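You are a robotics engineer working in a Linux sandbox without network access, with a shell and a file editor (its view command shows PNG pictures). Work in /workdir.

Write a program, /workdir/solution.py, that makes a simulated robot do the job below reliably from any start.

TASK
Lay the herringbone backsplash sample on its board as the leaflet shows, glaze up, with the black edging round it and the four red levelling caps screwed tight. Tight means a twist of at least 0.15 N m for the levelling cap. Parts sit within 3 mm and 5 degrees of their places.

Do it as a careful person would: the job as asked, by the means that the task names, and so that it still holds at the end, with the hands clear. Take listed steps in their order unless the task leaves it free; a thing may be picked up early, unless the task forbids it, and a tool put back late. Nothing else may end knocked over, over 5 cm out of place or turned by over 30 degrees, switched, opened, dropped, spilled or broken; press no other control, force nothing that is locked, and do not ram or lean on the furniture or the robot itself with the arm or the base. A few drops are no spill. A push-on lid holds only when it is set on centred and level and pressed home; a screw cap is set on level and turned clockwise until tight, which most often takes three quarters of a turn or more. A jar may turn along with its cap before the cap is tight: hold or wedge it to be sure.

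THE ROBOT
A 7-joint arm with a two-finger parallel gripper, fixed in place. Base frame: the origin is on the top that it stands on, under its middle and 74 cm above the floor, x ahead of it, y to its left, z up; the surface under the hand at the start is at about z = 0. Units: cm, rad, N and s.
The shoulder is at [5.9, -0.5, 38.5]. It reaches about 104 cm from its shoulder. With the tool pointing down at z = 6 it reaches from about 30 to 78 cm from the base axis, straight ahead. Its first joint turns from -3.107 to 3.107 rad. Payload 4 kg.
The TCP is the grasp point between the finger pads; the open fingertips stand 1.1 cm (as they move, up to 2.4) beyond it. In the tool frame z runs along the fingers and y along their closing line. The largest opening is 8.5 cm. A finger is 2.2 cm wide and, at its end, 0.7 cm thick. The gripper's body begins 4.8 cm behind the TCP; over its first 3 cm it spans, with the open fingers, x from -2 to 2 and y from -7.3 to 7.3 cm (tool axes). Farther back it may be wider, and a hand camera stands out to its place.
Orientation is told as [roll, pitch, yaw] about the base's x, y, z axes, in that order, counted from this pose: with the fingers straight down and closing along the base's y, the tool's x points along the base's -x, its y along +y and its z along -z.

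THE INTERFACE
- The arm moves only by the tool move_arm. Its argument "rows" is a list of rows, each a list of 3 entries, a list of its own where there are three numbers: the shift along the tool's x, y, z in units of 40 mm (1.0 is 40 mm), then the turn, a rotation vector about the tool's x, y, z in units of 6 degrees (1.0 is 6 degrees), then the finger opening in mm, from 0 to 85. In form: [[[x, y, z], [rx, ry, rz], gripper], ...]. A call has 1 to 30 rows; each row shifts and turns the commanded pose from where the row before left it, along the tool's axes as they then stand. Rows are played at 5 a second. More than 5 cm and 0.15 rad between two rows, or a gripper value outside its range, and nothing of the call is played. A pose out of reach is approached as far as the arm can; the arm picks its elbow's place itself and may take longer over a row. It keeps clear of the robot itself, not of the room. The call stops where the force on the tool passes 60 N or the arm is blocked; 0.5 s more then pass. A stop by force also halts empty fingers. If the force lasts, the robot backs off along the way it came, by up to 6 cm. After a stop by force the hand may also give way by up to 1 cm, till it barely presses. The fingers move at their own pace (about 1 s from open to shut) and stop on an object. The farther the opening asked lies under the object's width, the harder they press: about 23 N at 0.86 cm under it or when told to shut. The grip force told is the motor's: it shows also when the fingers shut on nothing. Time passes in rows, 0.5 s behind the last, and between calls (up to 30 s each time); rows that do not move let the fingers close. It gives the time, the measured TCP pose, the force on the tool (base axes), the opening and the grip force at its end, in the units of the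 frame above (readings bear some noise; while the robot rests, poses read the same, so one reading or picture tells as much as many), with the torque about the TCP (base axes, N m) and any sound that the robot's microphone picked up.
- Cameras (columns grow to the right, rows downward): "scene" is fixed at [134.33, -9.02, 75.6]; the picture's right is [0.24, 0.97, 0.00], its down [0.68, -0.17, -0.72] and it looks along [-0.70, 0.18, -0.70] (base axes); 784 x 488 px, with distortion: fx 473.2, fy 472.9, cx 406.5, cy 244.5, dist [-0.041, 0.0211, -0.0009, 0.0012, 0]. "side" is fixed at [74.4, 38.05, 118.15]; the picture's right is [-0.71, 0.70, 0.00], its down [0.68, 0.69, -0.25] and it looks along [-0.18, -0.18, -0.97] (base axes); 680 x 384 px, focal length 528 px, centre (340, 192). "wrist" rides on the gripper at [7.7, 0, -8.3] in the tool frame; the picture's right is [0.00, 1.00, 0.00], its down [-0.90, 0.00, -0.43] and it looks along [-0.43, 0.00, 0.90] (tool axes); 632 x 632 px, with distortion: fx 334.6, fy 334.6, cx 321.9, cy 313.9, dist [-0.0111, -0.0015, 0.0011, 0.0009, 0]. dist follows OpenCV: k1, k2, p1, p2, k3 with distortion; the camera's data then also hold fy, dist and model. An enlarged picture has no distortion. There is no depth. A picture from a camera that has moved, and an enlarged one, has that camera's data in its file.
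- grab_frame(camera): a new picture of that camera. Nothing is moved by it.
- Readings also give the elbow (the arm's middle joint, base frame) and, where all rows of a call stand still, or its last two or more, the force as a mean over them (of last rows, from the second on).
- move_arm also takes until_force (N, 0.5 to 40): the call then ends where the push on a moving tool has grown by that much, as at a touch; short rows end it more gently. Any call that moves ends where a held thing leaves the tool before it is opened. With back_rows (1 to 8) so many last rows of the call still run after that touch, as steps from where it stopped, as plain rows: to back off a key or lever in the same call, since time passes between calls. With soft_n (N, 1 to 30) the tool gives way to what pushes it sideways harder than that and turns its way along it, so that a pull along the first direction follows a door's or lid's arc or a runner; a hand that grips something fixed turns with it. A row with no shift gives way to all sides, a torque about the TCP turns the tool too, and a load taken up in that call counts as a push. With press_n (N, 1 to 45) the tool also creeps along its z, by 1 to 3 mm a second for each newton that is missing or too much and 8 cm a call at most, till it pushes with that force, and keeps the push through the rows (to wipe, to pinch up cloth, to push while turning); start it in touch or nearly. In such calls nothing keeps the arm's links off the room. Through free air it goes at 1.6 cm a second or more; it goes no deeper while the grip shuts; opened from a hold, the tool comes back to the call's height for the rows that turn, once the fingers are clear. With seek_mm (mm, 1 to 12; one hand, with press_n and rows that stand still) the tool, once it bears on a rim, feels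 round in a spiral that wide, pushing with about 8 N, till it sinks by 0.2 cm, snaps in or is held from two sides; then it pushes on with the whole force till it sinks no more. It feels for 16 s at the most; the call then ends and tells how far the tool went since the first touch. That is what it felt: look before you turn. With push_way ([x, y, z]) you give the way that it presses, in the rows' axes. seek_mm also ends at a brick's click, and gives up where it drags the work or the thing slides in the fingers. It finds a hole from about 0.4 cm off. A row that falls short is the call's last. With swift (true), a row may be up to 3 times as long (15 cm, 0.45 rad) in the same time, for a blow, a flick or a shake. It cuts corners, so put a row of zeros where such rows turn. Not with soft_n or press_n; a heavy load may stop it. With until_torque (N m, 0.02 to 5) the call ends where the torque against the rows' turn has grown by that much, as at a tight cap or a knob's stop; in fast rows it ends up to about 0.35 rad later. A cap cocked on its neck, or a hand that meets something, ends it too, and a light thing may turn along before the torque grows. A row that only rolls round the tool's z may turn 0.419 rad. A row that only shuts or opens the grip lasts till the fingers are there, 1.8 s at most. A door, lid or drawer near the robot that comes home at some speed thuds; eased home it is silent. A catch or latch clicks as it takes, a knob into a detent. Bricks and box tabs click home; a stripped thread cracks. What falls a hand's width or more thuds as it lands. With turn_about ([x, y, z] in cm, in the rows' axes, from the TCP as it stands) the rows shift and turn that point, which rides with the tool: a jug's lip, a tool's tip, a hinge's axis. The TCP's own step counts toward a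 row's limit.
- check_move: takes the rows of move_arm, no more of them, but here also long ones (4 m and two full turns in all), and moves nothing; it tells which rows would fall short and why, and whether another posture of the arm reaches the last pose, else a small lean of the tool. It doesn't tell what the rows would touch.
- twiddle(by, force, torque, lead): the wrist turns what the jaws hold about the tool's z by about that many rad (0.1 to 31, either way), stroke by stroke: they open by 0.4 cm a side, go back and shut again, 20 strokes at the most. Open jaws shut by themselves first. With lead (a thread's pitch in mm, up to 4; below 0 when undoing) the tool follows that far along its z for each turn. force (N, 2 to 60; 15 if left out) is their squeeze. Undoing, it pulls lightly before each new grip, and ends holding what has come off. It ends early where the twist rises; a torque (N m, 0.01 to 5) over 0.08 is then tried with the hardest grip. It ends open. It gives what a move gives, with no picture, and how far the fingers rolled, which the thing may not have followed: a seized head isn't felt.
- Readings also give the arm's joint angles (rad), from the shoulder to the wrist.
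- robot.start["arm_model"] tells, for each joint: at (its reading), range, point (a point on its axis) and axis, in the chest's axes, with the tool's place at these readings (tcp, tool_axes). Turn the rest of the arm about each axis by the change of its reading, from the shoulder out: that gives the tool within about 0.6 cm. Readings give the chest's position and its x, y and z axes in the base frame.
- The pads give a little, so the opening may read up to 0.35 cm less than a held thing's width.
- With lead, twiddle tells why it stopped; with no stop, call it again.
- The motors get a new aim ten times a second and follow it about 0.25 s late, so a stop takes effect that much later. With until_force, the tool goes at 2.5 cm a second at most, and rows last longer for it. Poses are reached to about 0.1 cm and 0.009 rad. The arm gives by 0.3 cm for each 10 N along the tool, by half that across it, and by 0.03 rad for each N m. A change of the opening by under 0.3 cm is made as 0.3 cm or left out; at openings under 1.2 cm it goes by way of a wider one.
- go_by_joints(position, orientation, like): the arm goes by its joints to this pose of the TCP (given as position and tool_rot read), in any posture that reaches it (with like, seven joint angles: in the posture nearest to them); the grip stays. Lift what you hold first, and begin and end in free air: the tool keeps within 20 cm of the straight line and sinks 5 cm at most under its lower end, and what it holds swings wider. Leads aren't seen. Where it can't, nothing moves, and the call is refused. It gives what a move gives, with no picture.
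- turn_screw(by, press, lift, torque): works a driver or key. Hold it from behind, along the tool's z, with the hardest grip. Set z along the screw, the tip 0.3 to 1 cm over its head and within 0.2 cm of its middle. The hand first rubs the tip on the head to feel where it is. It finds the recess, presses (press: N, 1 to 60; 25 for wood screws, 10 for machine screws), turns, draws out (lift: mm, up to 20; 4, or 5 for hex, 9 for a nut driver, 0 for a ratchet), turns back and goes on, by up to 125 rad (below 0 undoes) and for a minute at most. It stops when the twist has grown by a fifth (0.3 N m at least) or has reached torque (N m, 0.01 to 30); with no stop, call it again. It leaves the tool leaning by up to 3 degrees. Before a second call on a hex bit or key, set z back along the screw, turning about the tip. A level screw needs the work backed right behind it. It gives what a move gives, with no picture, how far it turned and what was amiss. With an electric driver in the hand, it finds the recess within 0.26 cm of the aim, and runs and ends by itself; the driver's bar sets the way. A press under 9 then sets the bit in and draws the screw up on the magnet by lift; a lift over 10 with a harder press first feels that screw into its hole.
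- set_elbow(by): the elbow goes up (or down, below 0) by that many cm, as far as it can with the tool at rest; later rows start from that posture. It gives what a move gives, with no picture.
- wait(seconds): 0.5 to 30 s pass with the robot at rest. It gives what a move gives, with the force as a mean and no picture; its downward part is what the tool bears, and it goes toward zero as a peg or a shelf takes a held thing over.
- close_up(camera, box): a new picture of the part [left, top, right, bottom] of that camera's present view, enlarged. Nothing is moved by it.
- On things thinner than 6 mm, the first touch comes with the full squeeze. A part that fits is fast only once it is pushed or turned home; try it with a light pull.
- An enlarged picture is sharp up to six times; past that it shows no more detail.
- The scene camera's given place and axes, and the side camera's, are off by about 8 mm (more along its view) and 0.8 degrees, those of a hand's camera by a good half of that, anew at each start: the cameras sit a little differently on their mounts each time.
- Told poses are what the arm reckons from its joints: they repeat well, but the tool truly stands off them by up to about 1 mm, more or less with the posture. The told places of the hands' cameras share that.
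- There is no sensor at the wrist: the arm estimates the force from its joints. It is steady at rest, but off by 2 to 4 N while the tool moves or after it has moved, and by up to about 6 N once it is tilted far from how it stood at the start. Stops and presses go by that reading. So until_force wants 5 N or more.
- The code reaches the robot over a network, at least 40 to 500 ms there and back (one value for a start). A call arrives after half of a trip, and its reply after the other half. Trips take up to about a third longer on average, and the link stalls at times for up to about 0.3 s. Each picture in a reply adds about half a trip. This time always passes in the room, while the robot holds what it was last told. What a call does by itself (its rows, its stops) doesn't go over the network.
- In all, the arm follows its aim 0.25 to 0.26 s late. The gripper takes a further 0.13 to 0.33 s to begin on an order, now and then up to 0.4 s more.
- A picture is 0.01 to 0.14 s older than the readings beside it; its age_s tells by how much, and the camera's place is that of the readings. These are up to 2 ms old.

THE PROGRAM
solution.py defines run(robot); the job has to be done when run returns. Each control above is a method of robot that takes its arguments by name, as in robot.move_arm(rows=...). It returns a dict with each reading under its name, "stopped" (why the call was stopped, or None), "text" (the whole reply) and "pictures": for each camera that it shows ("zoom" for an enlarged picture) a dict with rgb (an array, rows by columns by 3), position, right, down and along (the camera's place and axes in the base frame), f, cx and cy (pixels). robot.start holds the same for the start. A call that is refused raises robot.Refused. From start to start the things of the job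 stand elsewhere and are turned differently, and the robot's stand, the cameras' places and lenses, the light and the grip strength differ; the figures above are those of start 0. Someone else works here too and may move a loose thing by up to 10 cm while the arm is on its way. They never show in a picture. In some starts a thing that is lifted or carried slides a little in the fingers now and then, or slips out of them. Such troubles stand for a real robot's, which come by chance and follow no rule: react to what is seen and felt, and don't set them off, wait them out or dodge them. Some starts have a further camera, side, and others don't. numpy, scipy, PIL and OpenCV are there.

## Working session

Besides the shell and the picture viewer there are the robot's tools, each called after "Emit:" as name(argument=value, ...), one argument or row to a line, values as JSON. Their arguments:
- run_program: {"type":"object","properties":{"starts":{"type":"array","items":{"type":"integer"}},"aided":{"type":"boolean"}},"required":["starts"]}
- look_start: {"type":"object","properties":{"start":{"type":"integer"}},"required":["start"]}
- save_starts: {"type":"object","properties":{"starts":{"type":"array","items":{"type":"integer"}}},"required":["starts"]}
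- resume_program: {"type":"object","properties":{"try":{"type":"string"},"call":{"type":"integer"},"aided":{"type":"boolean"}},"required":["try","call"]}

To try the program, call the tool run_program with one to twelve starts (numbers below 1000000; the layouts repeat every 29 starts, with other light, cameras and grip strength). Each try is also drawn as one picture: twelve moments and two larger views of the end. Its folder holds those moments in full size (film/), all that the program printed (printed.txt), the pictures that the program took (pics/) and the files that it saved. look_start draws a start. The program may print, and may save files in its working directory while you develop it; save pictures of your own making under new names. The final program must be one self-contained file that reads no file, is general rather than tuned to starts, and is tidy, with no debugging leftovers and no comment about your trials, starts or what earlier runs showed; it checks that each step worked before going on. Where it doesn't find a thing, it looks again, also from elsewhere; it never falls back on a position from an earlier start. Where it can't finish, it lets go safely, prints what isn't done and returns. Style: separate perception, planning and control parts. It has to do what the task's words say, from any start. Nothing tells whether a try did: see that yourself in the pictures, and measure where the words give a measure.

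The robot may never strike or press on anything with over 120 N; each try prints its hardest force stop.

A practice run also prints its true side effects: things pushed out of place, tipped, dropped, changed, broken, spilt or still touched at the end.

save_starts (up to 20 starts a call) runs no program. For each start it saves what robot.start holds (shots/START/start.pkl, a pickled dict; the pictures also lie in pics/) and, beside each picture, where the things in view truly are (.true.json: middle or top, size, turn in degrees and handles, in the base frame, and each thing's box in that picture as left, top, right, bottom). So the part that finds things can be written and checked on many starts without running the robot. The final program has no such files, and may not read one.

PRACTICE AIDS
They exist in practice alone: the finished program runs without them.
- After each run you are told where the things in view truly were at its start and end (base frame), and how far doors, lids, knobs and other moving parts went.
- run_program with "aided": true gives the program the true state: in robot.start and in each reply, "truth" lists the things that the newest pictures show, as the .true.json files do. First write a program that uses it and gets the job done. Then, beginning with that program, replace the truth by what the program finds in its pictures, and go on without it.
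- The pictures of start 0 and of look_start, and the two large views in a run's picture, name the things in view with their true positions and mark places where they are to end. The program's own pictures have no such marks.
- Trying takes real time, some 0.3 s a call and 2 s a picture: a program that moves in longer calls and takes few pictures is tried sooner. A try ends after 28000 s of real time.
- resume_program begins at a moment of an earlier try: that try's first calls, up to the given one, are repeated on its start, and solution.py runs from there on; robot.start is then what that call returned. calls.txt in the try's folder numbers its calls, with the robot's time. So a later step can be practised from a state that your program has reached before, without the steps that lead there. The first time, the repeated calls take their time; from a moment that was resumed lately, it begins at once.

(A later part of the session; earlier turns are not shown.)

```bash
cd /workdir && ls && ls dev && wc -l src/*.py && cat scenario.json; ls runs | tail -20
```

```text
dev
final_036.py
pics
runs
shots
solution.py
src
src_019
src_034
src_036
start0
__pycache__
a.txt
b.txt
base.py
brief.py
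build.py
end35.txt
end36.txt
ends.py
extra.py
extra_drop.py
fitboard.py
fitcap.py
fitleaf.py
geo.py
held.py
hovers.pkl
judge.py
leaf0.npy
leafs.pkl
lib.py
m1.png
m2.png
mont.py
o.png
rolls.py
scan.json
scenario.json
scenes0.png
scenes1.png
scenes2.png
scenes3.png
scenes4.png
shim.py
show.sh
stub_release.py
t1.py
t10.py
t11.py
t12.py
t13.py
t14.py
t15.py
t16.pkl
t16.py
t17.py
t18.py
t19.py
t2.py
t20.py
t21.py
t22.py
t23.py
t24.py
t25.py
t26.py
t27.py
t28.py
t29.py
t3.py
t30.py
t31.py
t32.py
t4.py
t40.py
t41.py
t5.py
t6.py
t7.py
t8.py
t9.py
truth.py
x0.npy
   255 src/a_kit.py
   800 src/b_perception.py
   618 src/c_planning.py
   207 src/d_control.py
   496 src/e_job.py
  2376 total
036_start2926
036_start2927
036_start2928
037_start2901
038_start2901
039_start2901
040_start2901
041_start2901
042_start2901
043_start2901
044_start2901
045_start2901
046_start2901
047_start2901
048_start2901
049_start2901
050_start2908
051_start2908
052_start2908
053_start2908cat: scenario.json: No such file or directory
```

```bash
cd /workdir && cat src/a_kit.py src/c_planning.py
```

```text
"""Lays the herringbone backsplash sample: twelve tiles, three edgings and four levelling caps.

Lengths are in cm, angles in rad, forces in N. The parts of this file, in order: the kit, perception,
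planning, control, and the job that ties them together.
"""
import copy
import itertools
from contextlib import suppress
from dataclasses import dataclass, field, replace

import cv2
import numpy as np
from scipy.optimize import least_squares, minimize
from scipy.sparse import csr_matrix
from scipy.sparse.csgraph import dijkstra
from scipy.spatial import cKDTree
from scipy.spatial.transform import Rotation

# ======================================================================================================
# The kit, the leaflet's steps and the hand's measures
# ======================================================================================================

UP = np.array([0.0, 0.0, 1.0])
QUARTER = np.pi / 2


@dataclass(frozen=True)
class Kind:
    """A sort of part. Its own x runs along its length; its origin is the middle of its underside."""
    name: str
    shape: str
    colour: str
    length: float
    width: float
    height: float
    grip_width: float
    grip_height: float  # of the fingertips above the underside

    @property
    def turns(self):
        """The turns about the vertical that leave it looking the same."""
        count = 12 if self.shape == "cap" else 4 if self.length == self.width else 2
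        return 2 * np.pi * np.arange(count) / count


WHITE = Kind("white tile", "tile", "white", 10.3, 4.9, 1.0, 4.9, 0.3)
GREEN = Kind("green tile", "tile", "green", 10.3, 4.9, 1.0, 4.9, 0.3)
WHITE_HALF = Kind("white half tile", "tile", "white", 4.9, 4.9, 1.0, 4.9, 0.3)
GREEN_HALF = Kind("green half tile", "tile", "green", 4.9, 4.9, 1.0, 4.9, 0.3)
LONG_EDGING = Kind("long edging", "edging", "black", 30.3, 1.4, 1.5, 1.4, 0.35)
SHORT_EDGING = Kind("short edging", "edging", "black", 21.5, 1.4, 1.5, 1.4, 0.35)
CAP = Kind("levelling cap", "cap", "red", 3.56, 3.56, 2.87, 2.6, 0.95)
TILES = (WHITE, GREEN, WHITE_HALF, GREEN_HALF)

GLAZE_FOOT = 0.36  # how far down a tile's sides the glaze reaches
EDGING_SHOULDER = 1.15  # the height at which the contour of its rounded top shows
EDGING_PROFILE = ((0.7, 0), (0.7, 1.0), (0.495, 1.354), (0, 1.5), (-0.495, 1.354), (-0.7, 1.0), (-0.7, 0))
# The rolls with which an edging lies on one of its faces, counted the way round that is easier to undo.
EDGING_ROLLS = np.radians([0, 90, -90, 120, -120, 196.4, -196.4])
CAP_FLANGE = 0.5
CAP_LEAD_MM = 1.5
CAP_TIGHT = 0.15  # N m

# The board's frame has its origin in the middle of the tiled field, and y toward the long edging.
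PITCH = 5.4
BED = 1.6
TILE_TOP = BED + 1.0
RIM_TOP = 2.2
RIM_WIDTH = 0.9
RIM_INSIDE = np.array([15.21, 11.56])  # half sizes
RIM_MIDDLE = np.array([0.0, 0.95])
SPACER_HEIGHT = 1.9  # of a spacer's middle; its top is level with the rim's
SPACER_RADIUS = 0.9
STUD_TOP, STUD_RADIUS = 4.2, 0.25
STUDS = np.array([[-1.5, 1], [1.5, 1], [-1.5, -1], [1.5, -1]]) * PITCH


@dataclass(frozen=True)
class Place:
    """Where a part belongs, in the board's frame."""
    kind: Kind
    x: float
    y: float
    angle: float = 0.0

    def __str__(self):
        return f"{self.kind.name} at ({self.x:.1f}, {self.y:.1f}) on the board"


def cell(kind, column, row):
    """A tile's place; columns count from the left, rows from the long edging. White tiles lie across."""
    return Place(kind, (column - 2) * PITCH, (1.5 - row) * PITCH, QUARTER if kind is WHITE else 0.0)


LEAFLET_STEPS = (
    (cell(WHITE, 0, 1.5), cell(WHITE, 3, 2.5), cell(WHITE_HALF, 2, 3)),
    (cell(WHITE, 1, 0.5), cell(WHITE, 4, 1.5), cell(WHITE_HALF, 2, 0)),
    (cell(GREEN, 0.5, 3), cell(GREEN, 1.5, 2), cell(GREEN_HALF, 4, 3)),
    (cell(GREEN, 2.5, 1), cell(GREEN, 3.5, 0), cell(GREEN_HALF, 0, 0)),
    (Place(LONG_EDGING, 0, 11.75), Place(SHORT_EDGING, -14.45, 0.22, QUARTER),
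     Place(SHORT_EDGING, 14.45, 0.22, QUARTER)),
    tuple(Place(CAP, x, y) for x, y in STUDS),
)
PLACES = tuple(itertools.chain(*LEAFLET_STEPS))


def spacer_places():
    """A spacer sits on each cell edge that no tile spans, save along the side without edging."""
    spanned = [(p.x, p.y) for p in PLACES if p.kind in (WHITE, GREEN)]
    edges = [((c - 2.5) * PITCH, (1.5 - r) * PITCH) for r in range(4) for c in range(6)]
    edges += [((c - 2) * PITCH, (2 - r) * PITCH) for r in range(4) for c in range(5)]
    return np.array([(*e, SPACER_HEIGHT) for e in edges if not any(np.allclose(e, s) for s in spanned)])


SPACERS = spacer_places()

# The leaflet is an A3 sheet that leans back on a stand. Its print, from the middle of its lower edge:
# middle across and up, width, height, darkness.
SHEET_WIDTH, SHEET_HEIGHT, SHEET_LEAN, STAND_DEPTH = 42.0, 29.7, np.radians(30), 19.0
SHEET_PRINT = ((-0.3, 28.3, 38.5, 1.5, 0.5), (-15.1, 21.3, 7.4, 5.2, 0.65), (-5.1, 21.4, 7.4, 5.2, 0.2),
               (5.1, 21.4, 7.4, 5.2, 0.2), (15.1, 21.4, 7.4, 5.2, 0.35), (-15.1, 12.6, 7.4, 5.2, 0.4),
               (-5.1, 12.6, 7.4, 5.2, 0.45), (5.1, 12.6, 7.4, 5.2, 0.45), (-10.1, 4.6, 9.2, 6.4, 0.75),
               (10.1, 4.5, 9.0, 6.9, 0.75))

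WIDEST = 8.5
FINGER_WIDTH, FINGER_THICKNESS = 2.2, 0.7


def fingertip(opening):
    """How far the fingertips stand beyond the TCP; their links swing on an arc as they open."""
    return np.sqrt(5.715 ** 2 - (opening / 2 - 0.55) ** 2) - 3.295


def wrap(angle):
    return (angle + np.pi) % (2 * np.pi) - np.pi


def direction(angle):
    return np.array([np.cos(angle), np.sin(angle), 0.0])


def box_corners(xs, ys, zs):
    return np.array(list(itertools.product(xs, ys, zs)), float)


@dataclass(frozen=True, eq=False)
class Frame:
    """A rigid pose: its axes as columns, and its origin."""
    axes: np.ndarray
    origin: np.ndarray

    @staticmethod
    def level(x, y, z=0.0, angle=0.0):
        c, s = np.cos(angle), np.sin(angle)
        return Frame(np.array([[c, -s, 0], [s, c, 0], [0, 0, 1.0]]), np.array([x, y, z], float))

    @property
    def angle(self):
        return float(np.arctan2(-self.axes[0, 1], self.axes[1, 1]))

    @property
    def lean(self):
        return float(np.arccos(np.clip(self.axes[2, 2], -1, 1)))

    def __call__(self, points):
        return np.asarray(points, float) @ self.axes.T + self.origin

    def __mul__(self, other):
        return Frame(self.axes @ other.axes, self(other.origin))

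    def local(self, points):
        return (np.asarray(points, float) - self.origin) @ self.axes

    def inverse(self):
        return Frame(self.axes.T, -self.origin @ self.axes)

    def nudged(self, change):
        """Shifted along, then turned about, its own axes: x, y, z and a rotation vector."""
        return self * Frame(Rotation.from_rotvec(change[3:]).as_matrix(), np.array(change[:3], float))


@dataclass(eq=False)
class Part:
    """A part where it was last seen."""
    kind: Kind
    frame: Frame
    score: float = 1.0  # how sure the sighting is; 0 once a view has not shown it there
    astray: bool = False  # it fell or missed its place, so it may lean or lie on other things
    failures: int = 0  # of attempts to move it
    roll: float = 0.0  # of an edging about its length, which its frame leaves out; None if it is not known

    @property
    def is_toppled(self):
        return self.frame.lean > 0.1 if self.kind is CAP else self.roll != 0

    @property
    def is_upturned(self):
        return self.kind is CAP and self.frame.lean > 2.4

    @property
    def grip_width(self):
        """An upturned cap is taken by its flange, a rolled edging askew."""
        return CAP.width if self.is_upturned else self.kind.grip_width + 0.3 * (self.roll != 0)


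def place_frame(board, place):
    return board * Frame.level(place.x, place.y, TILE_TOP if place.kind is CAP else BED, place.angle)


def part_corners(kind, margin=0.0):
    x, y = kind.length / 2 + margin, kind.width / 2 + margin
    return box_corners((-x, x), (-y, y), (0, kind.height))


def heights(kind, frame):
    """Of the corners of the box round a part."""
    return frame(part_corners(kind))[:, 2]


def rectangle_distance(frame, length, width, points):
    """Signed distance in plan from a rectangle about the frame's origin; below 0 inside."""
    excess = np.abs(frame.local(points)[..., :2]) - (length / 2, width / 2)
    return np.linalg.norm(np.maximum(excess, 0), axis=-1) + np.minimum(excess.max(axis=-1), 0)


def board_distance(board, points):
    return rectangle_distance(board * Frame.level(*RIM_MIDDLE), *2 * (RIM_INSIDE + RIM_WIDTH), points)


def part_distance(part, points):
    if part.kind is CAP:
        return np.linalg.norm((points - part.frame(UP * CAP.height / 2))[..., :2], axis=-1) - CAP.width / 2
    return rectangle_distance(part.frame, part.kind.length, part.kind.width, points)


def cap_solids():
    """Points round a cap's flange, and round its body."""
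    ring = np.array([direction(angle) for angle in np.linspace(0, 2 * np.pi, 20, endpoint=False)])
    return [np.vstack([ring * diameter / 2 + UP * z for z in ends])
            for diameter, ends in ((CAP.width, (0, CAP_FLANGE)), (CAP.grip_width, (CAP_FLANGE, CAP.height)))]


def edging_section(roll):
    """Points round an edging's section, at x = 0, as it lies with that roll."""
    points = Rotation.from_rotvec([roll, 0, 0]).apply([(0, y, z) for y, z in EDGING_PROFILE])
    return points - [0, (points[:, 1].min() + points[:, 1].max()) / 2, points[:, 2].min()]


def stand_corners(leaflet):
    """The leaflet's frame has its origin under the sheet's lower edge, and x toward the reader."""
    section = ((0, 0), (-SHEET_HEIGHT * np.sin(SHEET_LEAN), SHEET_HEIGHT * np.cos(SHEET_LEAN) + 0.2),
               (-STAND_DEPTH, 0))
    return leaflet([(x, y, z) for y in (-SHEET_WIDTH / 2, SHEET_WIDTH / 2) for x, z in section])


# ======================================================================================================
# Planning
# ======================================================================================================

FINGERS_DOWN = np.diag([1.0, -1.0, -1.0])
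CLEARANCE = 1.2  # kept between the arm and tall things
LEAST_CLEARANCE = 0.9  # where there is no other way; patches that may be mere marks on the table count as this
CLUTTER_HEIGHT = 13.0
SLIDING_OPENING = 1.6
RELEASE_HEIGHT = TILE_TOP + 0.08  # of the fingertips over the board: just above the tiles next door
SKEW, ROLL_BACK = 0.35, 1.05  # the hand's roll as it takes a rolled edging, and how far it then turns the other way
GENTLE_PITCHES = (0.0, 0.1, -0.1)
STEEP_PITCHES = (0.0, 0.1, -0.1, 0.25, -0.25, 0.4, -0.4, 0.55, 0.7, 0.82)


def hand_axes(angles):
    """Tool axes for heading, pitch and roll. The camera is toward the heading; pitch points the fingers that way."""
    return Rotation.from_euler("ZYX", np.asarray(angles) * [1, -1, 1]).as_matrix() @ FINGERS_DOWN


def hand_pose(point, heading, pitch=0.0, roll=0.0):
    return Frame(hand_axes((heading, pitch, roll)), np.array(point, float))


def coordinates(pose):
    """x, y, z, heading, pitch and roll, with the heading counted so that it stays within the wrist's range."""
    heading, pitch, roll = Rotation.from_matrix(pose.axes @ FINGERS_DOWN).as_euler("ZYX")
    outward = np.arctan2(pose.origin[1], pose.origin[0])
    return np.array([*pose.origin, outward + wrap(heading - outward), -pitch, roll])


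def between(start, end, stride, turn):
    """Coordinates on the straight way between two others, no more than a stride and a turn apart."""
    change = end - start
    count = max(np.linalg.norm(change[:3]) / stride, np.linalg.norm(change[3:]) / turn, 1)
    return np.linspace(start, end, int(np.ceil(count)) + 1)


def raised(pose, by):
    return Frame(pose.axes, pose.origin + by * UP)


def finger_points(opening, behind=(0.0,)):
    """Points on the fingers' inner and outer faces in the tool's frame, that far behind their tips."""
    sides = np.outer((-1, 1), (opening / 2, opening / 2 + FINGER_THICKNESS)).ravel()
    return box_corners(np.linspace(-1, 1, 5) * FINGER_WIDTH / 2, sides, fingertip(opening) - np.array(behind))


def lowest_finger(pose, opening):
    return pose(finger_points(opening))[:, 2].min()


def hand_balls(opening):
    """Balls (x, y, z, radius) in the tool's frame that wrap the hand and the wrist."""
    half, tip = opening / 2, fingertip(opening)
    balls = [(0, 0, -9, 4.2), (0, 0, -13.5, 4.5), (0, 0, -18, 4.8), (0, 0, -22.5, 4.8), (0, 0, -27, 5.0),
             (-3.8, 0, -10, 2.0), (4.5, 0, -10, 2.5)]
    for side in (-1, 1):
        balls += [(0, side * (half + 0.3), tip - 1.0, 1.2), (0, side * (half + 0.6), tip - 3.0, 1.3),
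                  (0, side * (half + 1.2), tip - 5.0, 1.9), (0, side * (3.9 + half / 3), -6.5, 2.2),
                  (7.7, side * 0.9, -9.2, 2.5), (6.0, side * 2.6, -15.5, 2.6)]
    return np.array(balls)


def prism_distance(one, other):
    """The distance from a solid, given the signed distances from its section and from its extent."""
    return np.hypot(np.maximum(one, 0), np.maximum(other, 0)) + np.minimum(np.maximum(one, other), 0)


def leaflet_distance(leaflet, points):
    """The distance from the sheet, from the foot that it stands on and from the strut between them."""
    x, y, z = np.moveaxis(leaflet.local(points), -1, 0)
    out, up = x * np.cos(SHEET_LEAN) + z * np.sin(SHEET_LEAN), z * np.cos(SHEET_LEAN) - x * np.sin(SHEET_LEAN)
    sheet = prism_distance(np.abs(out) - 0.3, up - SHEET_HEIGHT - 0.2)
    foot = prism_distance(np.abs(x + STAND_DEPTH / 2) - STAND_DEPTH / 2, z - 0.3)
    strut = np.maximum.reduce([out, up - SHEET_HEIGHT, -x - STAND_DEPTH])
    return np.minimum(prism_distance(np.minimum(sheet, foot), np.abs(y) - SHEET_WIDTH / 2),
                      prism_distance(strut, np.abs(y) - 12))


class Linkage:
    """The arm as upper arm, forearm and hand, with the elbow up."""

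    def __init__(self, start):
        model = start["arm_model"]
        chest = Frame(np.array(start["chest axes"], float).T, np.array(start["chest position"], float))
        points, axes = chest([*model["point"], model["tcp"]]), np.array(model["axis"]) @ chest.axes.T
        self.shoulder = np.array([*points[0, :2], points[1, 2]])
        self.upper, self.fore, self.hand = (abs((points[i + 2] - points[i]) @ axes[i + 1]) for i in (1, 3, 5))
        self.most_bend = model["range"][3][1] - 0.08

    def solve(self, origins, fingers):
        """Azimuth, the upper arm's lean, the elbow's bend, and where the elbow and the wrist are."""
        wrist = origins - self.hand * fingers
        reach = wrist - self.shoulder
        span, azimuth = np.linalg.norm(reach, axis=1), np.arctan2(reach[:, 1], reach[:, 0])
        bend = np.arccos(np.clip((span ** 2 - self.upper ** 2 - self.fore ** 2) / (2 * self.upper * self.fore), -1, 1))
        lean = np.arccos(reach[:, 2] / span) - np.arctan2(self.fore * np.sin(bend),
                                                          self.upper + self.fore * np.cos(bend))
        upward = np.column_stack([np.sin(lean) * np.cos(azimuth), np.sin(lean) * np.sin(azimuth), np.cos(lean)])
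< truncated lines 356-648 >
...e, moves = self.scene, []
        if part.is_toppled:
            return None
        bias = 0.04 * away_from_studs(place) + (0.1 if part.kind.shape == "tile" else 0.05) * away_from_rim(place)
        target = place_frame(scene.board * Frame.level(*bias), place)
        studs = scene.board(np.column_stack([STUDS, np.zeros(4)]))
        pitches = (0.0,) if part.kind is CAP else GENTLE_PITCHES
        for cost, hold, opening in itertools.islice(self.grips(part, pitches), 24):
            options = [Move(part, hold, opening, target * Frame.level(0, 0, 0, turn), cost, place)
                       for turn in part.kind.turns]
            poses = [release_pose(move, squared(hold)) for move in options]
            for move, pose, strain in zip(options, poses, self.strain(poses, WIDEST if part.kind is CAP else opening)):
                fingers = pose(finger_points(part.grip_width + 0.4))
                if np.isfinite(strain) and np.linalg.norm((fingers[:, None] - studs)[..., :2], axis=-1).min() > 0.85:
                    moves.append(replace(move, cost=cost + strain))
        return min(moves, key=lambda move: move.cost, default=None)

    def is_handy(self, part, frame):
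        """Whether the part could be gripped from straight above, with reach to spare, if it lay there."""
        if not 27 < np.linalg.norm((frame.origin - self.linkage.shoulder)[:2]) < 70.5:
            return False
        poses = [frame * hold for cost, hold in holds(part.kind, (0.0,)) if cost == 0]
        strains = self.strain(poses, WIDEST)
        return any(strain < 4 and self.finger_room(pose, part) >= 1.0 for pose, strain in zip(poses, strains))

    def obstacles(self, part, margin):
        """A lookup of what lies at points round the part: one bit for each loose part, the top bit for the rest."""
        scene, scale, half = self.scene, 4, 200
        steps = np.arange(-half, half + 1) / scale
        points = box_corners(steps, steps, (0,)).reshape(len(steps), -1, 3) + part.frame.origin * [1, 1, 0]
        fixed = np.minimum.reduce([board_distance(scene.board, points), leaflet_distance(scene.leaflet, points) - 0.7,
                                   scene.table.room(points)])
        bits = (fixed < margin).astype(np.int64) << 62
        for index, other in enumerate(scene.loose[:62]):
            if other is not part:
                bits |= (part_distance(other, points) < margin).astype(np.int64) << index

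        def lookup(places):
            """For x, y and angle of the part along the last axis, the bits of all that it would touch."""
            x, y = np.meshgrid(np.linspace(-0.5, 0.5, int(part.kind.length / 1.3) + 2) * part.kind.length,
                               np.linspace(-0.5, 0.5, 4) * part.kind.width)
            spots = (places[..., :1] + 1j * places[..., 1:2] - complex(*part.frame.origin[:2])
                     + (x + 1j * y).ravel() * np.exp(1j * places[..., 2:])) * scale
            rows, columns = (np.clip(np.rint(v).astype(int) + half, 0, 2 * half) for v in (spots.real, spots.imag))
            return np.bitwise_or.reduce(bits[rows, columns], axis=-1)
        return lookup

    def places_round(self, part, radius, spacing, turns):
        """x, y and angle for the part at places within easy reach, and what it costs to bring it there."""
        steps = np.arange(-radius, radius + 0.1, spacing)
        change = box_corners(steps, steps, turns)
        places = change + [*part.frame.origin[:2], part.frame.angle]
        span = np.linalg.norm(places[:, :2] - self.linkage.shoulder[:2], axis=1)
        cost = np.hypot(change[:, 0], change[:, 1]) + 8 * np.abs(change[:, 2])
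        order = [i for i in np.argsort(cost) if 27 < span[i] < 70.5]
        return places[order], cost[order]

    def slides(self, part):
        """(move, the parts in its way) for straight slides that make a tile handy, those least hindered first."""
        ends, costs = self.places_round(part, 33, 1.5, np.radians([0, -15, 15, -30, 30, -50, 50, -70, 70]))
        start, lookup = np.array([*part.frame.origin[:2], part.frame.angle]), self.obstacles(part, 0.4)
        met = self.obstacles(part, 1.5)(ends)
        for share in np.linspace(0.06, 1, 16):
            met |= lookup(start + share * (ends - start))
        costs = costs + [np.inf if bits >> 62 else 100 * bin(bits).count("1") for bits in met]
        for index in np.argsort(costs)[:min(np.isfinite(costs).sum(), 300)]:
            blockers = [other for bit, other in enumerate(self.scene.loose[:62]) if met[index] >> bit & 1]
            others = [other for other in self.scene.loose if other not in blockers]
            unhindered = Planner(self.linkage, replace(self.scene, loose=others))
            goal = Frame.level(*ends[index, :2], 0, ends[index, 2])
            track = unhindered.is_handy(part, goal) and unhindered.track(part, goal)
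            if track:
                hold = part.frame.inverse() * track[0]
                yield Move(part, hold, SLIDING_OPENING, goal, 20 + costs[index], track=track), blockers

    def track(self, part, goal):
        """Poses for fingers that press on a tile, if need be near its end, and take it to the goal; or None."""
        turn, stretch = wrap(goal.angle - part.frame.angle), (part.kind.length - part.kind.width) / 2
        outward = np.arctan2(part.frame.origin[1], part.frame.origin[0] - self.linkage.shoulder[0])
        near_end = -np.sign(part.frame.axes[:, 0] @ direction(outward)) * (stretch + 0.8)
        pitches = np.array([*STEEP_PITCHES[3:], 0.95])
        for along, swing in itertools.product((0, near_end), (0, -0.25, 0.25, -0.5, 0.5, -0.8, 0.8, -1.3, 1.3)):
            ends = np.array([[*frame([along, 0, part.kind.height]), outward + swing + turned]
                             for frame, turned in ((part.frame, 0), (goal, turn))])
            usable = [pitches[np.isfinite(self.strain([pressing_pose(end[:3], end[3], pitch, SLIDING_OPENING)
                                                       for pitch in pitches], SLIDING_OPENING, 4))] for end in ends]
            pairs = sorted((pair for pair in itertools.product(*usable) if pair[0] * pair[1] > 0),
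                           key=lambda pair: abs(pair[0]) + 2 * abs(pair[0] - pair[1]))
            for pair in pairs[:4]:
                poses = [pressing_pose(row[:3], *row[3:], SLIDING_OPENING)
                         for row in np.linspace(*np.column_stack([ends, pair]), 13)]
                if (np.isfinite(self.strain(poses, SLIDING_OPENING, 4).max())
                        and all(self.body_is_clear(pose, part, SLIDING_OPENING) for pose in poses)):
                    return poses
        return None

    def shifting(self, part, keep_clear=None):
        """A move that sets the part down on a free spot where it is handy, or None."""
        grips = list(itertools.islice(self.grips(part, STEEP_PITCHES), 4))
        if not grips:
            return None
        spots, costs = self.places_round(part, 42, 2.0, np.radians(np.arange(-90, 91, 30)))
        free = self.obstacles(part, 3.5 if part.is_toppled else 2.0)(spots) == 0
        leans = [landing_lean(part, hold) for _, hold, _ in grips]
        for spot, cost in zip(spots[free], costs[free]):
            level = Frame.level(*spot[:2], 0, spot[2])
            if keep_clear is not None and part_distance(Part(part.kind, level), keep_clear).min() < 7:
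                continue
            strains = self.strain([level * lean * hold for lean, (_, hold, _) in zip(leans, grips)], WIDEST)
            for lean, (effort, hold, opening), strain in zip(leans, grips, strains):
                if strain < 25 and self.finger_room(level * lean * hold, part) >= 1.0 and self.is_handy(part, level):
                    return Move(part, hold, opening, level * lean, 50 + effort + cost)
        return None

    def fetching(self, part, depth=2):
        """A move that brings a part nearer to being handy: of that part, or of one in its way; or None."""
        slidable = part.kind.shape == "tile" and not part.astray
        slide, blockers = next(self.slides(part), (None, ())) if slidable else (None, ())
        if slide and not blockers:
            return slide
        move = self.shifting(part)
        if move or not depth:
            return move
        way = np.linspace(part.frame.origin, slide.goal.origin, 12) if slide else part.frame.origin[None]
        beside = [p for p in self.scene.loose
                  if p is not part and part_distance(p, part.frame(part_corners(part.kind))).min() < 3]
        for other in sorted(blockers or beside, key=lambda p: np.linalg.norm(p.frame.origin)):
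            move = self.shifting(other, way) or self.fetching(other, depth - 1)
            if move:
                return replace(move, cost=move.cost + 100)
        return None

    def nudging(self, part, place):
        """A move for a tile that has just missed its cell, or an edging that has fallen on its slot; or None."""
        target = place_frame(self.scene.board, place)
        miss = target.inverse() * part.frame
        if (part.kind.shape == "tile" and np.linalg.norm(miss.origin[:2]) < 2.0 and miss.origin[2] < 1.3
                and np.abs(wrap(miss.angle + part.kind.turns)).min() < 0.3):
            return Move(part, None, 0.0, target, 0.0, place, nudges=tile_nudges(part.frame, target))
        if self.scene.slot_under(part) is place and not part.failures:
            return Move(part, None, 0.0, target, 0.0, place)
        return None

    def next_move(self, place):
        """The next thing to do so that a part comes to the place, or None. Strays are dealt with first."""
        movable = [part for part in self.scene.loose if part.failures < 4]
        strays = [part for part in movable if part.astray]
        for parts in (strays, movable):
            suited = [part for part in parts if part.kind is place.kind]
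            for plan, chosen in ((lambda part: self.nudging(part, place), suited),
                                 (lambda part: self.laying(part, place), suited),
                                 (self.fetching, strays if parts is strays else suited)):
                moves = [move for move in map(plan, chosen) if move]
                if moves:
                    return min(moves, key=lambda move: move.cost + 15 * (move.part.failures + (not move.part.score)))
        return None

    def touching(self, point, angle, opening, near):
        """A pose, as like `near` as may be, with the fingertips on a point and square to that angle; or None."""
        options = box_corners(angle + QUARTER * np.arange(4), (0, 0.1, -0.1, 0.25), (0,))[:, :2]
        poses = [pressing_pose(point, heading, pitch, opening) for heading, pitch in options]
        costs = 8 * np.abs(wrap(options[:, 0] - coordinates(near)[3])) + 150 * np.abs(options[:, 1])
        costs += self.strain(poses, opening)
        return poses[np.argmin(costs)] if np.isfinite(costs).any() else None

    def viewpoint(self, point, distance, near, mount):
        """A pose, as like `near` as may be, from which the wrist camera sees the point above the fingers."""
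        heading, pitch = coordinates(near)[3:5]
        options = box_corners((0, -0.5, 0.5, -1, 1, -1.6, 1.6, -2.4, 2.4), (0, 0.2, -0.2, 0.45, -0.45, 0.7),
                              (1, 1.4, 2))
        poses, costs = [], []
        for (turn, lean, stretch), rise in itertools.product(options, (0.14, 0.4)):
            pose = hand_pose(np.zeros(3), heading + turn, np.clip(pitch + lean, -0.45, 0.85))
            sight = mount(distance * stretch * np.array([0, -np.sin(rise), np.cos(rise)]))
            poses.append(Frame(pose.axes, point - pose(sight)))
            costs.append(6 * abs(turn) + 8 * abs(lean) + 8 * (stretch - 1) + 4 * rise)
        costs = costs + self.strain(poses, WIDEST, 0)
        for index in np.argsort(costs)[:np.isfinite(costs).sum()]:
            line = np.linspace(poses[index](mount.origin), point, 30)[:-3]
            if (lowest_finger(poses[index], 0) > self.scene.travel_height()
                    and leaflet_distance(self.scene.leaflet, line).min() > 2):
                return poses[index]
        return None

    def route(self, start, goal, opening, load=None):
        """Poses to pass on a free way to the goal, as low and as short as may be; or None."""
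        first, last = coordinates(start), coordinates(goal)
        roomy = min(CLEARANCE, *self.clearance([first, last], opening, load))
        for needed, count in ((roomy, 600), (roomy, 2000), (min(roomy, LEAST_CLEARANCE), 2000)):
            def is_free(a, b):
                return self.clearance(between(a, b, 1.5, 0.1), opening, load).min() > needed - 0.05

            if is_free(first, last):
                return [goal]
            stops = self.roadmap_way(first, last, count, needed, opening, load)
            way, at = [], 0
            while stops and at < len(stops) - 1:
                at = max(i for i in range(at + 1, len(stops)) if i == at + 1 or is_free(stops[at], stops[i]))
                way.append(hand_pose(stops[at][:3], *stops[at][3:]))
            if way:
                return way
        return None

    def roadmap_way(self, first, last, count, needed, opening, load):
        """The shortest free chain through coordinates that are strewn round the straight way; or None."""
        random = np.random.default_rng(count)
        shares = np.clip(random.uniform(-0.2, 1.2, (count, 2)), 0, 1)
        nodes = first + shares[:, [0, 0, 0, 1, 0, 0]] * (last - first)
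        nodes[:, :2] += random.normal(size=(count, 2)) * random.choice([3, 8, 16], (count, 1))
        nodes[:, 3] += random.normal(size=count) * random.choice([0, 0.6], count)
        leans = random.choice([0, 0, 0, 0.25, -0.25], count)
        nodes[:, 4] += leans
        nodes[:, 2] += random.choice([0, 0, 0, 0, 9, 19, 29], count) + np.abs(leans) * (load[0].length if load else 4)
        nodes = np.vstack([first, last, nodes[self.clearance(nodes, opening, load) > needed]])
        scaled = nodes * [1, 1, 1, 10, 20, 20]
        lengths, near = (found[:, 1:] for found in cKDTree(scaled).query(scaled, min(13, len(nodes))))
        rows = np.linspace(nodes[:, None], nodes[near], 10)[1:-1].reshape(-1, 6)
        gaps = np.concatenate([self.clearance(chunk, opening, load) for chunk in np.array_split(rows, 8)])
        one, slot = np.nonzero(gaps.reshape(8, *near.shape).min(axis=0) > needed - 0.05)
        heights = nodes[one, 2] + nodes[near[one, slot], 2]
        costs = lengths[one, slot] * (heights if load else 1) + 1e-6
        graph = csr_matrix((costs, (one, near[one, slot])), shape=(len(nodes),) * 2)
        onward, chain = dijkstra(graph, directed=False, indices=1, return_predecessors=True)[1], [0]
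        while chain[-1] not in (1, -9999):
            chain.append(onward[chain[-1]])
        return list(nodes[chain]) if chain[-1] == 1 else None
```

```bash
cd /workdir && sed -n 98,400p src/c_planning.py
```

```text
        lean = np.arccos(reach[:, 2] / span) - np.arctan2(self.fore * np.sin(bend),
                                                          self.upper + self.fore * np.cos(bend))
        upward = np.column_stack([np.sin(lean) * np.cos(azimuth), np.sin(lean) * np.sin(azimuth), np.cos(lean)])
        return azimuth, lean, bend, self.shoulder + self.upper * upward, wrist

    def posture(self, pose):
        """Joint angles near to those for a pose that is upright or leans along its heading."""
        azimuth, lean, bend, _, _ = (value[0] for value in self.solve(pose.origin[None], pose.axes[None, :, 2]))
        fingers = np.arctan2(pose.axes[:, 2] @ direction(azimuth), pose.axes[2, 2]) % (2 * np.pi)
        turn = wrap(coordinates(pose)[3] - azimuth)
        return [float(angle) for angle in (azimuth, lean, 0, bend, 0, fingers - lean - bend, turn)]

    def links(self, rows, fingers):
        """Whether each row of coordinates is in easy reach, and points along the arm for it."""
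        azimuth, _, bend, elbow, wrist = self.solve(rows[:, :3], fingers)
        wrist_bend = np.arccos(np.clip(((wrist - elbow) * fingers).sum(axis=1) / self.fore, -1, 1))
        easy = ((bend > 0.33) & (bend < self.most_bend) & (wrist_bend < 1.9)
                & (np.abs(rows[:, 3] - azimuth) < 2.45) & (np.abs(azimuth) < 1.8))
        points = [elbow + share * (wrist - elbow) for share in np.linspace(0, 1, 8)]
        points += [elbow + share * (self.shoulder - elbow) for share in np.linspace(0.1, 0.6, 6)]
        return easy, np.stack(points, axis=1)


def top_of(part):
    return heights(part.kind, part.frame).max()


@dataclass
class Scene:
    """What is known of the work: `laid` holds the part that lies in each finished place."""
    board: Frame
    leaflet: Frame
    table: Table = None
    loose: list = field(default_factory=list)
    laid: dict = field(default_factory=dict)

    def move_board(self, board):
        change, self.board = board * self.board.inverse(), board
        for part in self.laid.values():
            part.frame = change * part.frame

    def wanted(self, kind):
        return sum(place.kind is kind and place not in self.laid for place in PLACES)

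    def lacks(self, kind):
        """Whether fewer parts of the kind are known for sure than are wanted."""
        return self.wanted(kind) > sum(part.kind is kind and part.score > 0 and not part.failures
                                       for part in self.loose)

    def is_on_stud(self, part):
        gaps = np.linalg.norm(self.board.local(part.frame.origin)[:2] - STUDS, axis=1)
        return part.kind is CAP and part.frame.lean < 0.4 and gaps.min() < 0.9

    def slot_under(self, part):
        """The free place that an edging lies along, in it or on it; or None."""
        for place in PLACES:
            miss = place_frame(self.board, place).inverse() * part.frame
            if (part.kind.shape == "edging" and place.kind is part.kind and place not in self.laid
                    and np.all(np.abs([*miss.origin[:2], np.sin(miss.angle)]) < (2.5, 0.6, 0.05))):
                return place
        return None

    def low_distance(self, points, but=None):
        """The distance from the board with its rim, spacers and studs, and from the parts."""
        z, outside = points[..., 2], board_distance(self.board, points)
        rim = np.maximum(outside, -outside - RIM_WIDTH)
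        gaps = [prism_distance(outside, z - BED), prism_distance(rim, z - RIM_TOP)]
        for middles, radius, top in ((STUDS, STUD_RADIUS, STUD_TOP), (SPACERS[:, :2], SPACER_RADIUS, RIM_TOP)):
            nearest = np.linalg.norm(self.board.local(points)[..., None, :2] - middles, axis=-1).min(axis=-1)
            gaps.append(prism_distance(nearest - radius, z - top))
        gaps += [prism_distance(part_distance(part, points), z - top_of(part))
                 for part in (*self.loose, *self.laid.values()) if part is not but]
        return np.min(gaps, axis=0)

    def travel_height(self):
        """How high the underside of a carried part has to be."""
        return max([STUD_TOP, *map(top_of, (*self.loose, *self.laid.values()))]) + 0.9

    def above(self, pose, part):
        """The tool's pose at a part, raised as far as that part has to be for travel."""
        return raised(pose, self.travel_height() - heights(part.kind, part.frame).min())


@dataclass
class Move:
    """A part is to be carried to `goal`; or slid there along `track`, or by `nudges`, with the fingers on its top."""
    part: Part
    hold: Frame  # the tool in the part's frame
    opening: float
    goal: Frame
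    cost: float
    place: Place = None
    track: list = None
    nudges: list = None

    @property
    def first_pose(self):
        return self.part.frame * self.hold


def holds(kind, pitches, astray=False):
    """(cost, the tool in the part's frame) for the ways of gripping a part across its width.

    A part that has gone astray may have to be taken farther from its middle, or with a smaller bite.
    """
    offsets = (0,) if kind is CAP else (0, -0.7, 0.7) if kind.length == kind.width else (0, -1, 1, -2.1, 2.1)
    if astray and kind is not CAP:
        offsets += (-0.3 * kind.length, 0.3 * kind.length)
    leans = [(pitch, 0.0) for pitch in pitches]
    if kind.shape == "edging":
        leans += [(0.0, roll) for roll in (-0.08, 0.08, -0.16, 0.16)]
    lifts = (0, 0.2, 0.4) if astray else (0,)
    for turn, offset, (pitch, roll), lift in itertools.product(kind.turns, offsets, leans, lifts):
        pose = hand_pose(direction(turn) * (offset + np.sin(pitch) * FINGER_WIDTH / 2), turn, pitch, roll)
        pose = pose.nudged([0, 0, -fingertip(kind.grip_width), 0, 0, 0])
        height = kind.grip_height - min(abs(pitch), 0.1) * 1.2 + lift
        yield 1.5 * abs(offset) + 40 * abs(pitch) + 60 * abs(roll) + 20 * lift, raised(
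            pose, height - lowest_finger(pose, kind.grip_width))


def cap_righting_holds(cap):
    """(cost, hold) for gripping a toppled cap, whose axis leans toward its x, from the side of its top."""
    for slant, (heading, sign) in itertools.product((0.0, 0.2, 0.4, 0.6, 0.8), ((np.pi, -1), (0.0, 1))):
        across = cap.frame.lean - slant  # between the fingers and the cap's axis
        if cap.is_upturned:
            tip = np.array([np.sin(across), 0, CAP_FLANGE / 2 - np.cos(across)])
        else:
            across = np.clip(across, 0, QUARTER)
            tip = np.array([0.5 * np.sin(across), 0, 0.8 + np.sin(across) * FINGER_WIDTH / 2])
        if sign * slant < 0.65:
            yield 5 * abs(slant - 0.6), hand_pose(tip, heading, sign * across).nudged(
                [0, 0, -fingertip(cap.grip_width), 0, 0, 0])


def edging_righting_holds(edging):
    """(cost, hold) for gripping a rolled edging askew, so that the hand has room to roll it back."""
    skew = SKEW * np.sign(edging.roll)
    for (heading, sign), offset in itertools.product(((0, 1), (np.pi, -1)), (0, -1.5, 1.5, -3, 3)):
        yield abs(offset), hand_pose((offset, 0, 0.78), heading, 0, sign * skew).nudged(
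            [0, 0, -fingertip(edging.grip_width), 0, 0, 0])


def ways_to_hold(part, pitches):
    """(cost, hold) for the part as it lies."""
    if part.kind is CAP and part.is_toppled:
        return list(cap_righting_holds(part))
    usual = list(holds(part.kind, pitches, part.astray))
    return [*edging_righting_holds(part), *((cost + 50, hold) for cost, hold in usual)] if part.roll else usual


def is_askew(hold):
    return abs(hold.axes[2, 1]) > 0.8 * SKEW


def feels_rolled(part, hold, width):
    """Whether an edging that was thought upright is as wide between the fingers as only a rolled one is."""
    return part.kind.shape == "edging" and not part.is_toppled and width > part.kind.width + 0.05 + abs(hold.axes[2, 1])


def pressing_pose(point, heading, pitch, opening):
    """The tool with the lowest edge of its fingertips on a point."""
    edge = [-np.sign(pitch) * FINGER_WIDTH / 2, 0, fingertip(opening)]
    return hand_pose(point - hand_axes((heading, pitch, 0)) @ edge, heading, pitch)


def squared(hold):
    """The hold once the closing pads have rolled the part square to them; in a skew grip friction prevents that."""
    roll = 0.0 if is_askew(hold) else np.arcsin(hold.axes[2, 1])
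    return hold.nudged([0, 0, fingertip(0), roll, 0, 0]).nudged([0, 0, -fingertip(0), 0, 0, 0])


def landing_lean(part, hold):
    """How a shifted part is set down: level, or if it is toppled so that it falls onto its next face."""
    if is_askew(hold):
        edge = Frame.level(0, np.sign(part.roll) * part.kind.width / 2)
        return edge.nudged([0, 0, 0, -np.sign(part.roll) * ROLL_BACK, 0, 0]) * edge.inverse()
    if part.kind is not CAP or not part.is_toppled:
        return Frame.level(0, 0)
    lean = np.clip(np.arccos(-hold.axes[2, 2]) - 0.6, 0, 2.1 if part.is_upturned else 0.55)
    frame = Frame.level(0, 0).nudged([0, 0, 0, 0, lean, 0])
    return raised(frame, -frame(np.vstack(cap_solids()))[:, 2].min())


def release_pose(move, hold):
    """Where the tool lets go of a part that it holds in that way."""
    pose = move.goal * hold
    if move.place is None or move.part.kind is CAP:
        return pose
    return raised(pose, max(RELEASE_HEIGHT - lowest_finger(pose, move.part.grip_width), 0))


def away_from_studs(place):
    """The direction, in the board's frame, that takes a part off the studs beside its place, not under it."""
    frame, push = Frame.level(place.x, place.y, 0, place.angle), np.zeros(3)
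    half = np.array([place.kind.length, place.kind.width, 0]) / 2
    for stud in frame.local(np.column_stack([STUDS, np.zeros(4)])):
        gap = np.clip(stud, -half, half) - stud
        if 0 < np.linalg.norm(gap) < 0.6:
            push += frame.axes @ gap / np.linalg.norm(gap)
    return np.clip(push, -1, 1)


def away_from_rim(place):
    """The direction, in the board's frame, from the rim's square edge toward the spacers' slopes."""
    corners = Frame.level(place.x - RIM_MIDDLE[0], place.y - RIM_MIDDLE[1], 0, place.angle)(part_corners(place.kind))
    near = np.abs(corners[:, :2]) > RIM_INSIDE - 0.2
    return np.array([*-np.sign((np.sign(corners[:, :2]) * near).sum(axis=0)), 0])


def towards(board, frame):
    """The direction across a part that points to the middle of the board."""
    return frame.axes[:, 1] * np.sign(frame.local(board.origin)[1])


def tile_nudges(frame, target):
    """Small steps that take a tile from where it lies to its cell, and then once round it."""
    turn = min((wrap(target.angle + QUARTER * count - frame.angle) for count in range(4)), key=abs)
    start, end = np.array([*frame.origin[:2], frame.angle]), np.array([*target.origin[:2], frame.angle + turn])
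    count = max(np.linalg.norm(end[:2] - start[:2]) / 0.4, abs(turn) / 0.06)
    way = [Frame.level(x, y, 0, angle) for x, y, angle in np.linspace(start, end, int(count) + 2)]
    ring = ((0.2, 0.2), (-0.2, 0.2), (-0.2, -0.2), (0.2, -0.2), (0, 0))
    way += [way[-1] * Frame.level(x, y) for x, y in ring]
    return [after * before.inverse() for before, after in zip(way, way[1:])]


def edging_nudges(onward, inward):
    """Small steps that take an edging off the rim, in a zigzag along its slot, and then to and fro till it sinks."""
    steps = [0.2 * inward] + [0.35 * onward + 0.25 * sign * inward for sign in (0, -1, 1, -1, 1, 0, 0, 0)]
    steps += [-0.2 * inward] + [-0.7 * onward, 0.7 * onward] * 4
    return [Frame.level(*step) for step in steps]


class Planner:
    """Chooses grips, ways and viewpoints that the arm can reach without touching anything."""

    def __init__(self, linkage, scene):
        self.linkage, self.scene = linkage, scene

    def clearance(self, rows, opening, load=None):
        """How far the arm and a held (kind, frame in the tool's) stay from tall things; -9 out of reach."""
        rows = np.atleast_2d(rows)
        axes, balls = hand_axes(rows[:, 3:]), hand_balls(opening)
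        if load:
            kind, frame = load
            stretch, radius = (kind.length - kind.width) / 2, 0.6 * kind.width
            middles = frame([(x, 0, kind.height / 2) for x in np.linspace(-stretch, stretch, 15)])
            balls = np.vstack([balls, np.column_stack([middles, np.full(15, radius)])])
        easy, links = self.linkage.links(rows, axes[:, :, 2])
        centres = rows[:, None, :3] + np.einsum("nij,bj->nbi", axes, balls[:, :3])
        gaps = [leaflet_distance(self.scene.leaflet, centres) - balls[:, 3],
                leaflet_distance(self.scene.leaflet, links) - 5.5,
                np.linalg.norm(centres[..., :2] - self.linkage.shoulder[:2], axis=-1) - 7.5 - balls[:, 3]]
        if self.scene.table:
            clutter = prism_distance(self.scene.table.clutter_distance(centres), centres[..., 2] - CLUTTER_HEIGHT)
            gaps.append(np.maximum(clutter - balls[:, 3] + CLEARANCE, LEAST_CLEARANCE + 0.01))
        return np.where(easy, np.concatenate(gaps, axis=1).min(axis=1), -9.0)

    def strain(self, poses, opening, lift=6.0):
        """What it costs to work at each pose and to rise from it; infinite where that can't be done."""
        rows = np.array([coordinates(pose) for pose in poses])
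        gap = np.minimum(self.clearance(rows, opening), self.clearance(rows + [0, 0, lift, 0, 0, 0], opening))
        twist = np.abs(rows[:, 3] - np.arctan2(rows[:, 1], rows[:, 0]))
        cost = twist + 6 * np.maximum(twist - 1.7, 0) + np.maximum(4 - gap, 0) + 25 * (gap < CLEARANCE)
        return np.where(gap >= LEAST_CLEARANCE, cost, np.inf)

    def body_is_clear(self, pose, part, opening):
        """Whether the hand behind its fingers stays off the table, the board and the other parts."""
        body = hand_balls(opening)
        body = body[body[:, 2] < -2]
        centres = pose(body[:, :3])
        return (np.minimum(self.scene.low_distance(centres, part), centres[:, 2]) - body[:, 3]).min() > 0.2

    def finger_room(self, pose, part):
        """The room beside the fingers as they hold the part; none if the hand's body meets something low."""
        if not self.body_is_clear(pose, part, part.grip_width):
            return 0.0
        for room in (1.4, 1.0, 0.7, 0.5):
            fingers = np.vstack([finger_points(part.grip_width + 2 * out, (0, 0.8, 1.6, 2.4, 3.2))
                                 for out in (0, room / 2, room)])
            if self.scene.low_distance(pose(fingers), part).min() > 0:
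                return room
        return 0.0

    def grips(self, part, pitches):
        """(cost, hold, opening) for the grips that suit the part where it lies, the best first."""
        costs, ways = zip(*ways_to_hold(part, pitches))
        costs = costs + 5 * part.failures * np.random.default_rng(part.failures).random(len(costs))
        costs += self.strain([part.frame * hold for hold in ways], part.grip_width + 1.4)
        for index in np.argsort(costs)[:np.isfinite(costs).sum()]:
            room = self.finger_room(part.frame * ways[index], part)
            if room:
                yield costs[index] + 3 * (1.4 - room), ways[index], part.grip_width + room

    def laying(self, part, place):
        """The best move that takes the part straight to its place, or None."""
        scene, moves = self.scene, []
        if part.is_toppled:
            return None
        bias = 0.04 * away_from_studs(place) + (0.1 if part.kind.shape == "tile" else 0.05) * away_from_rim(place)
        target = place_frame(scene.board * Frame.level(*bias), place)
        studs = scene.board(np.column_stack([STUDS, np.zeros(4)]))
        pitches = (0.0,) if part.kind is CAP else GENTLE_PITCHES
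        for cost, hold, opening in itertools.islice(self.grips(part, pitches), 24):
```

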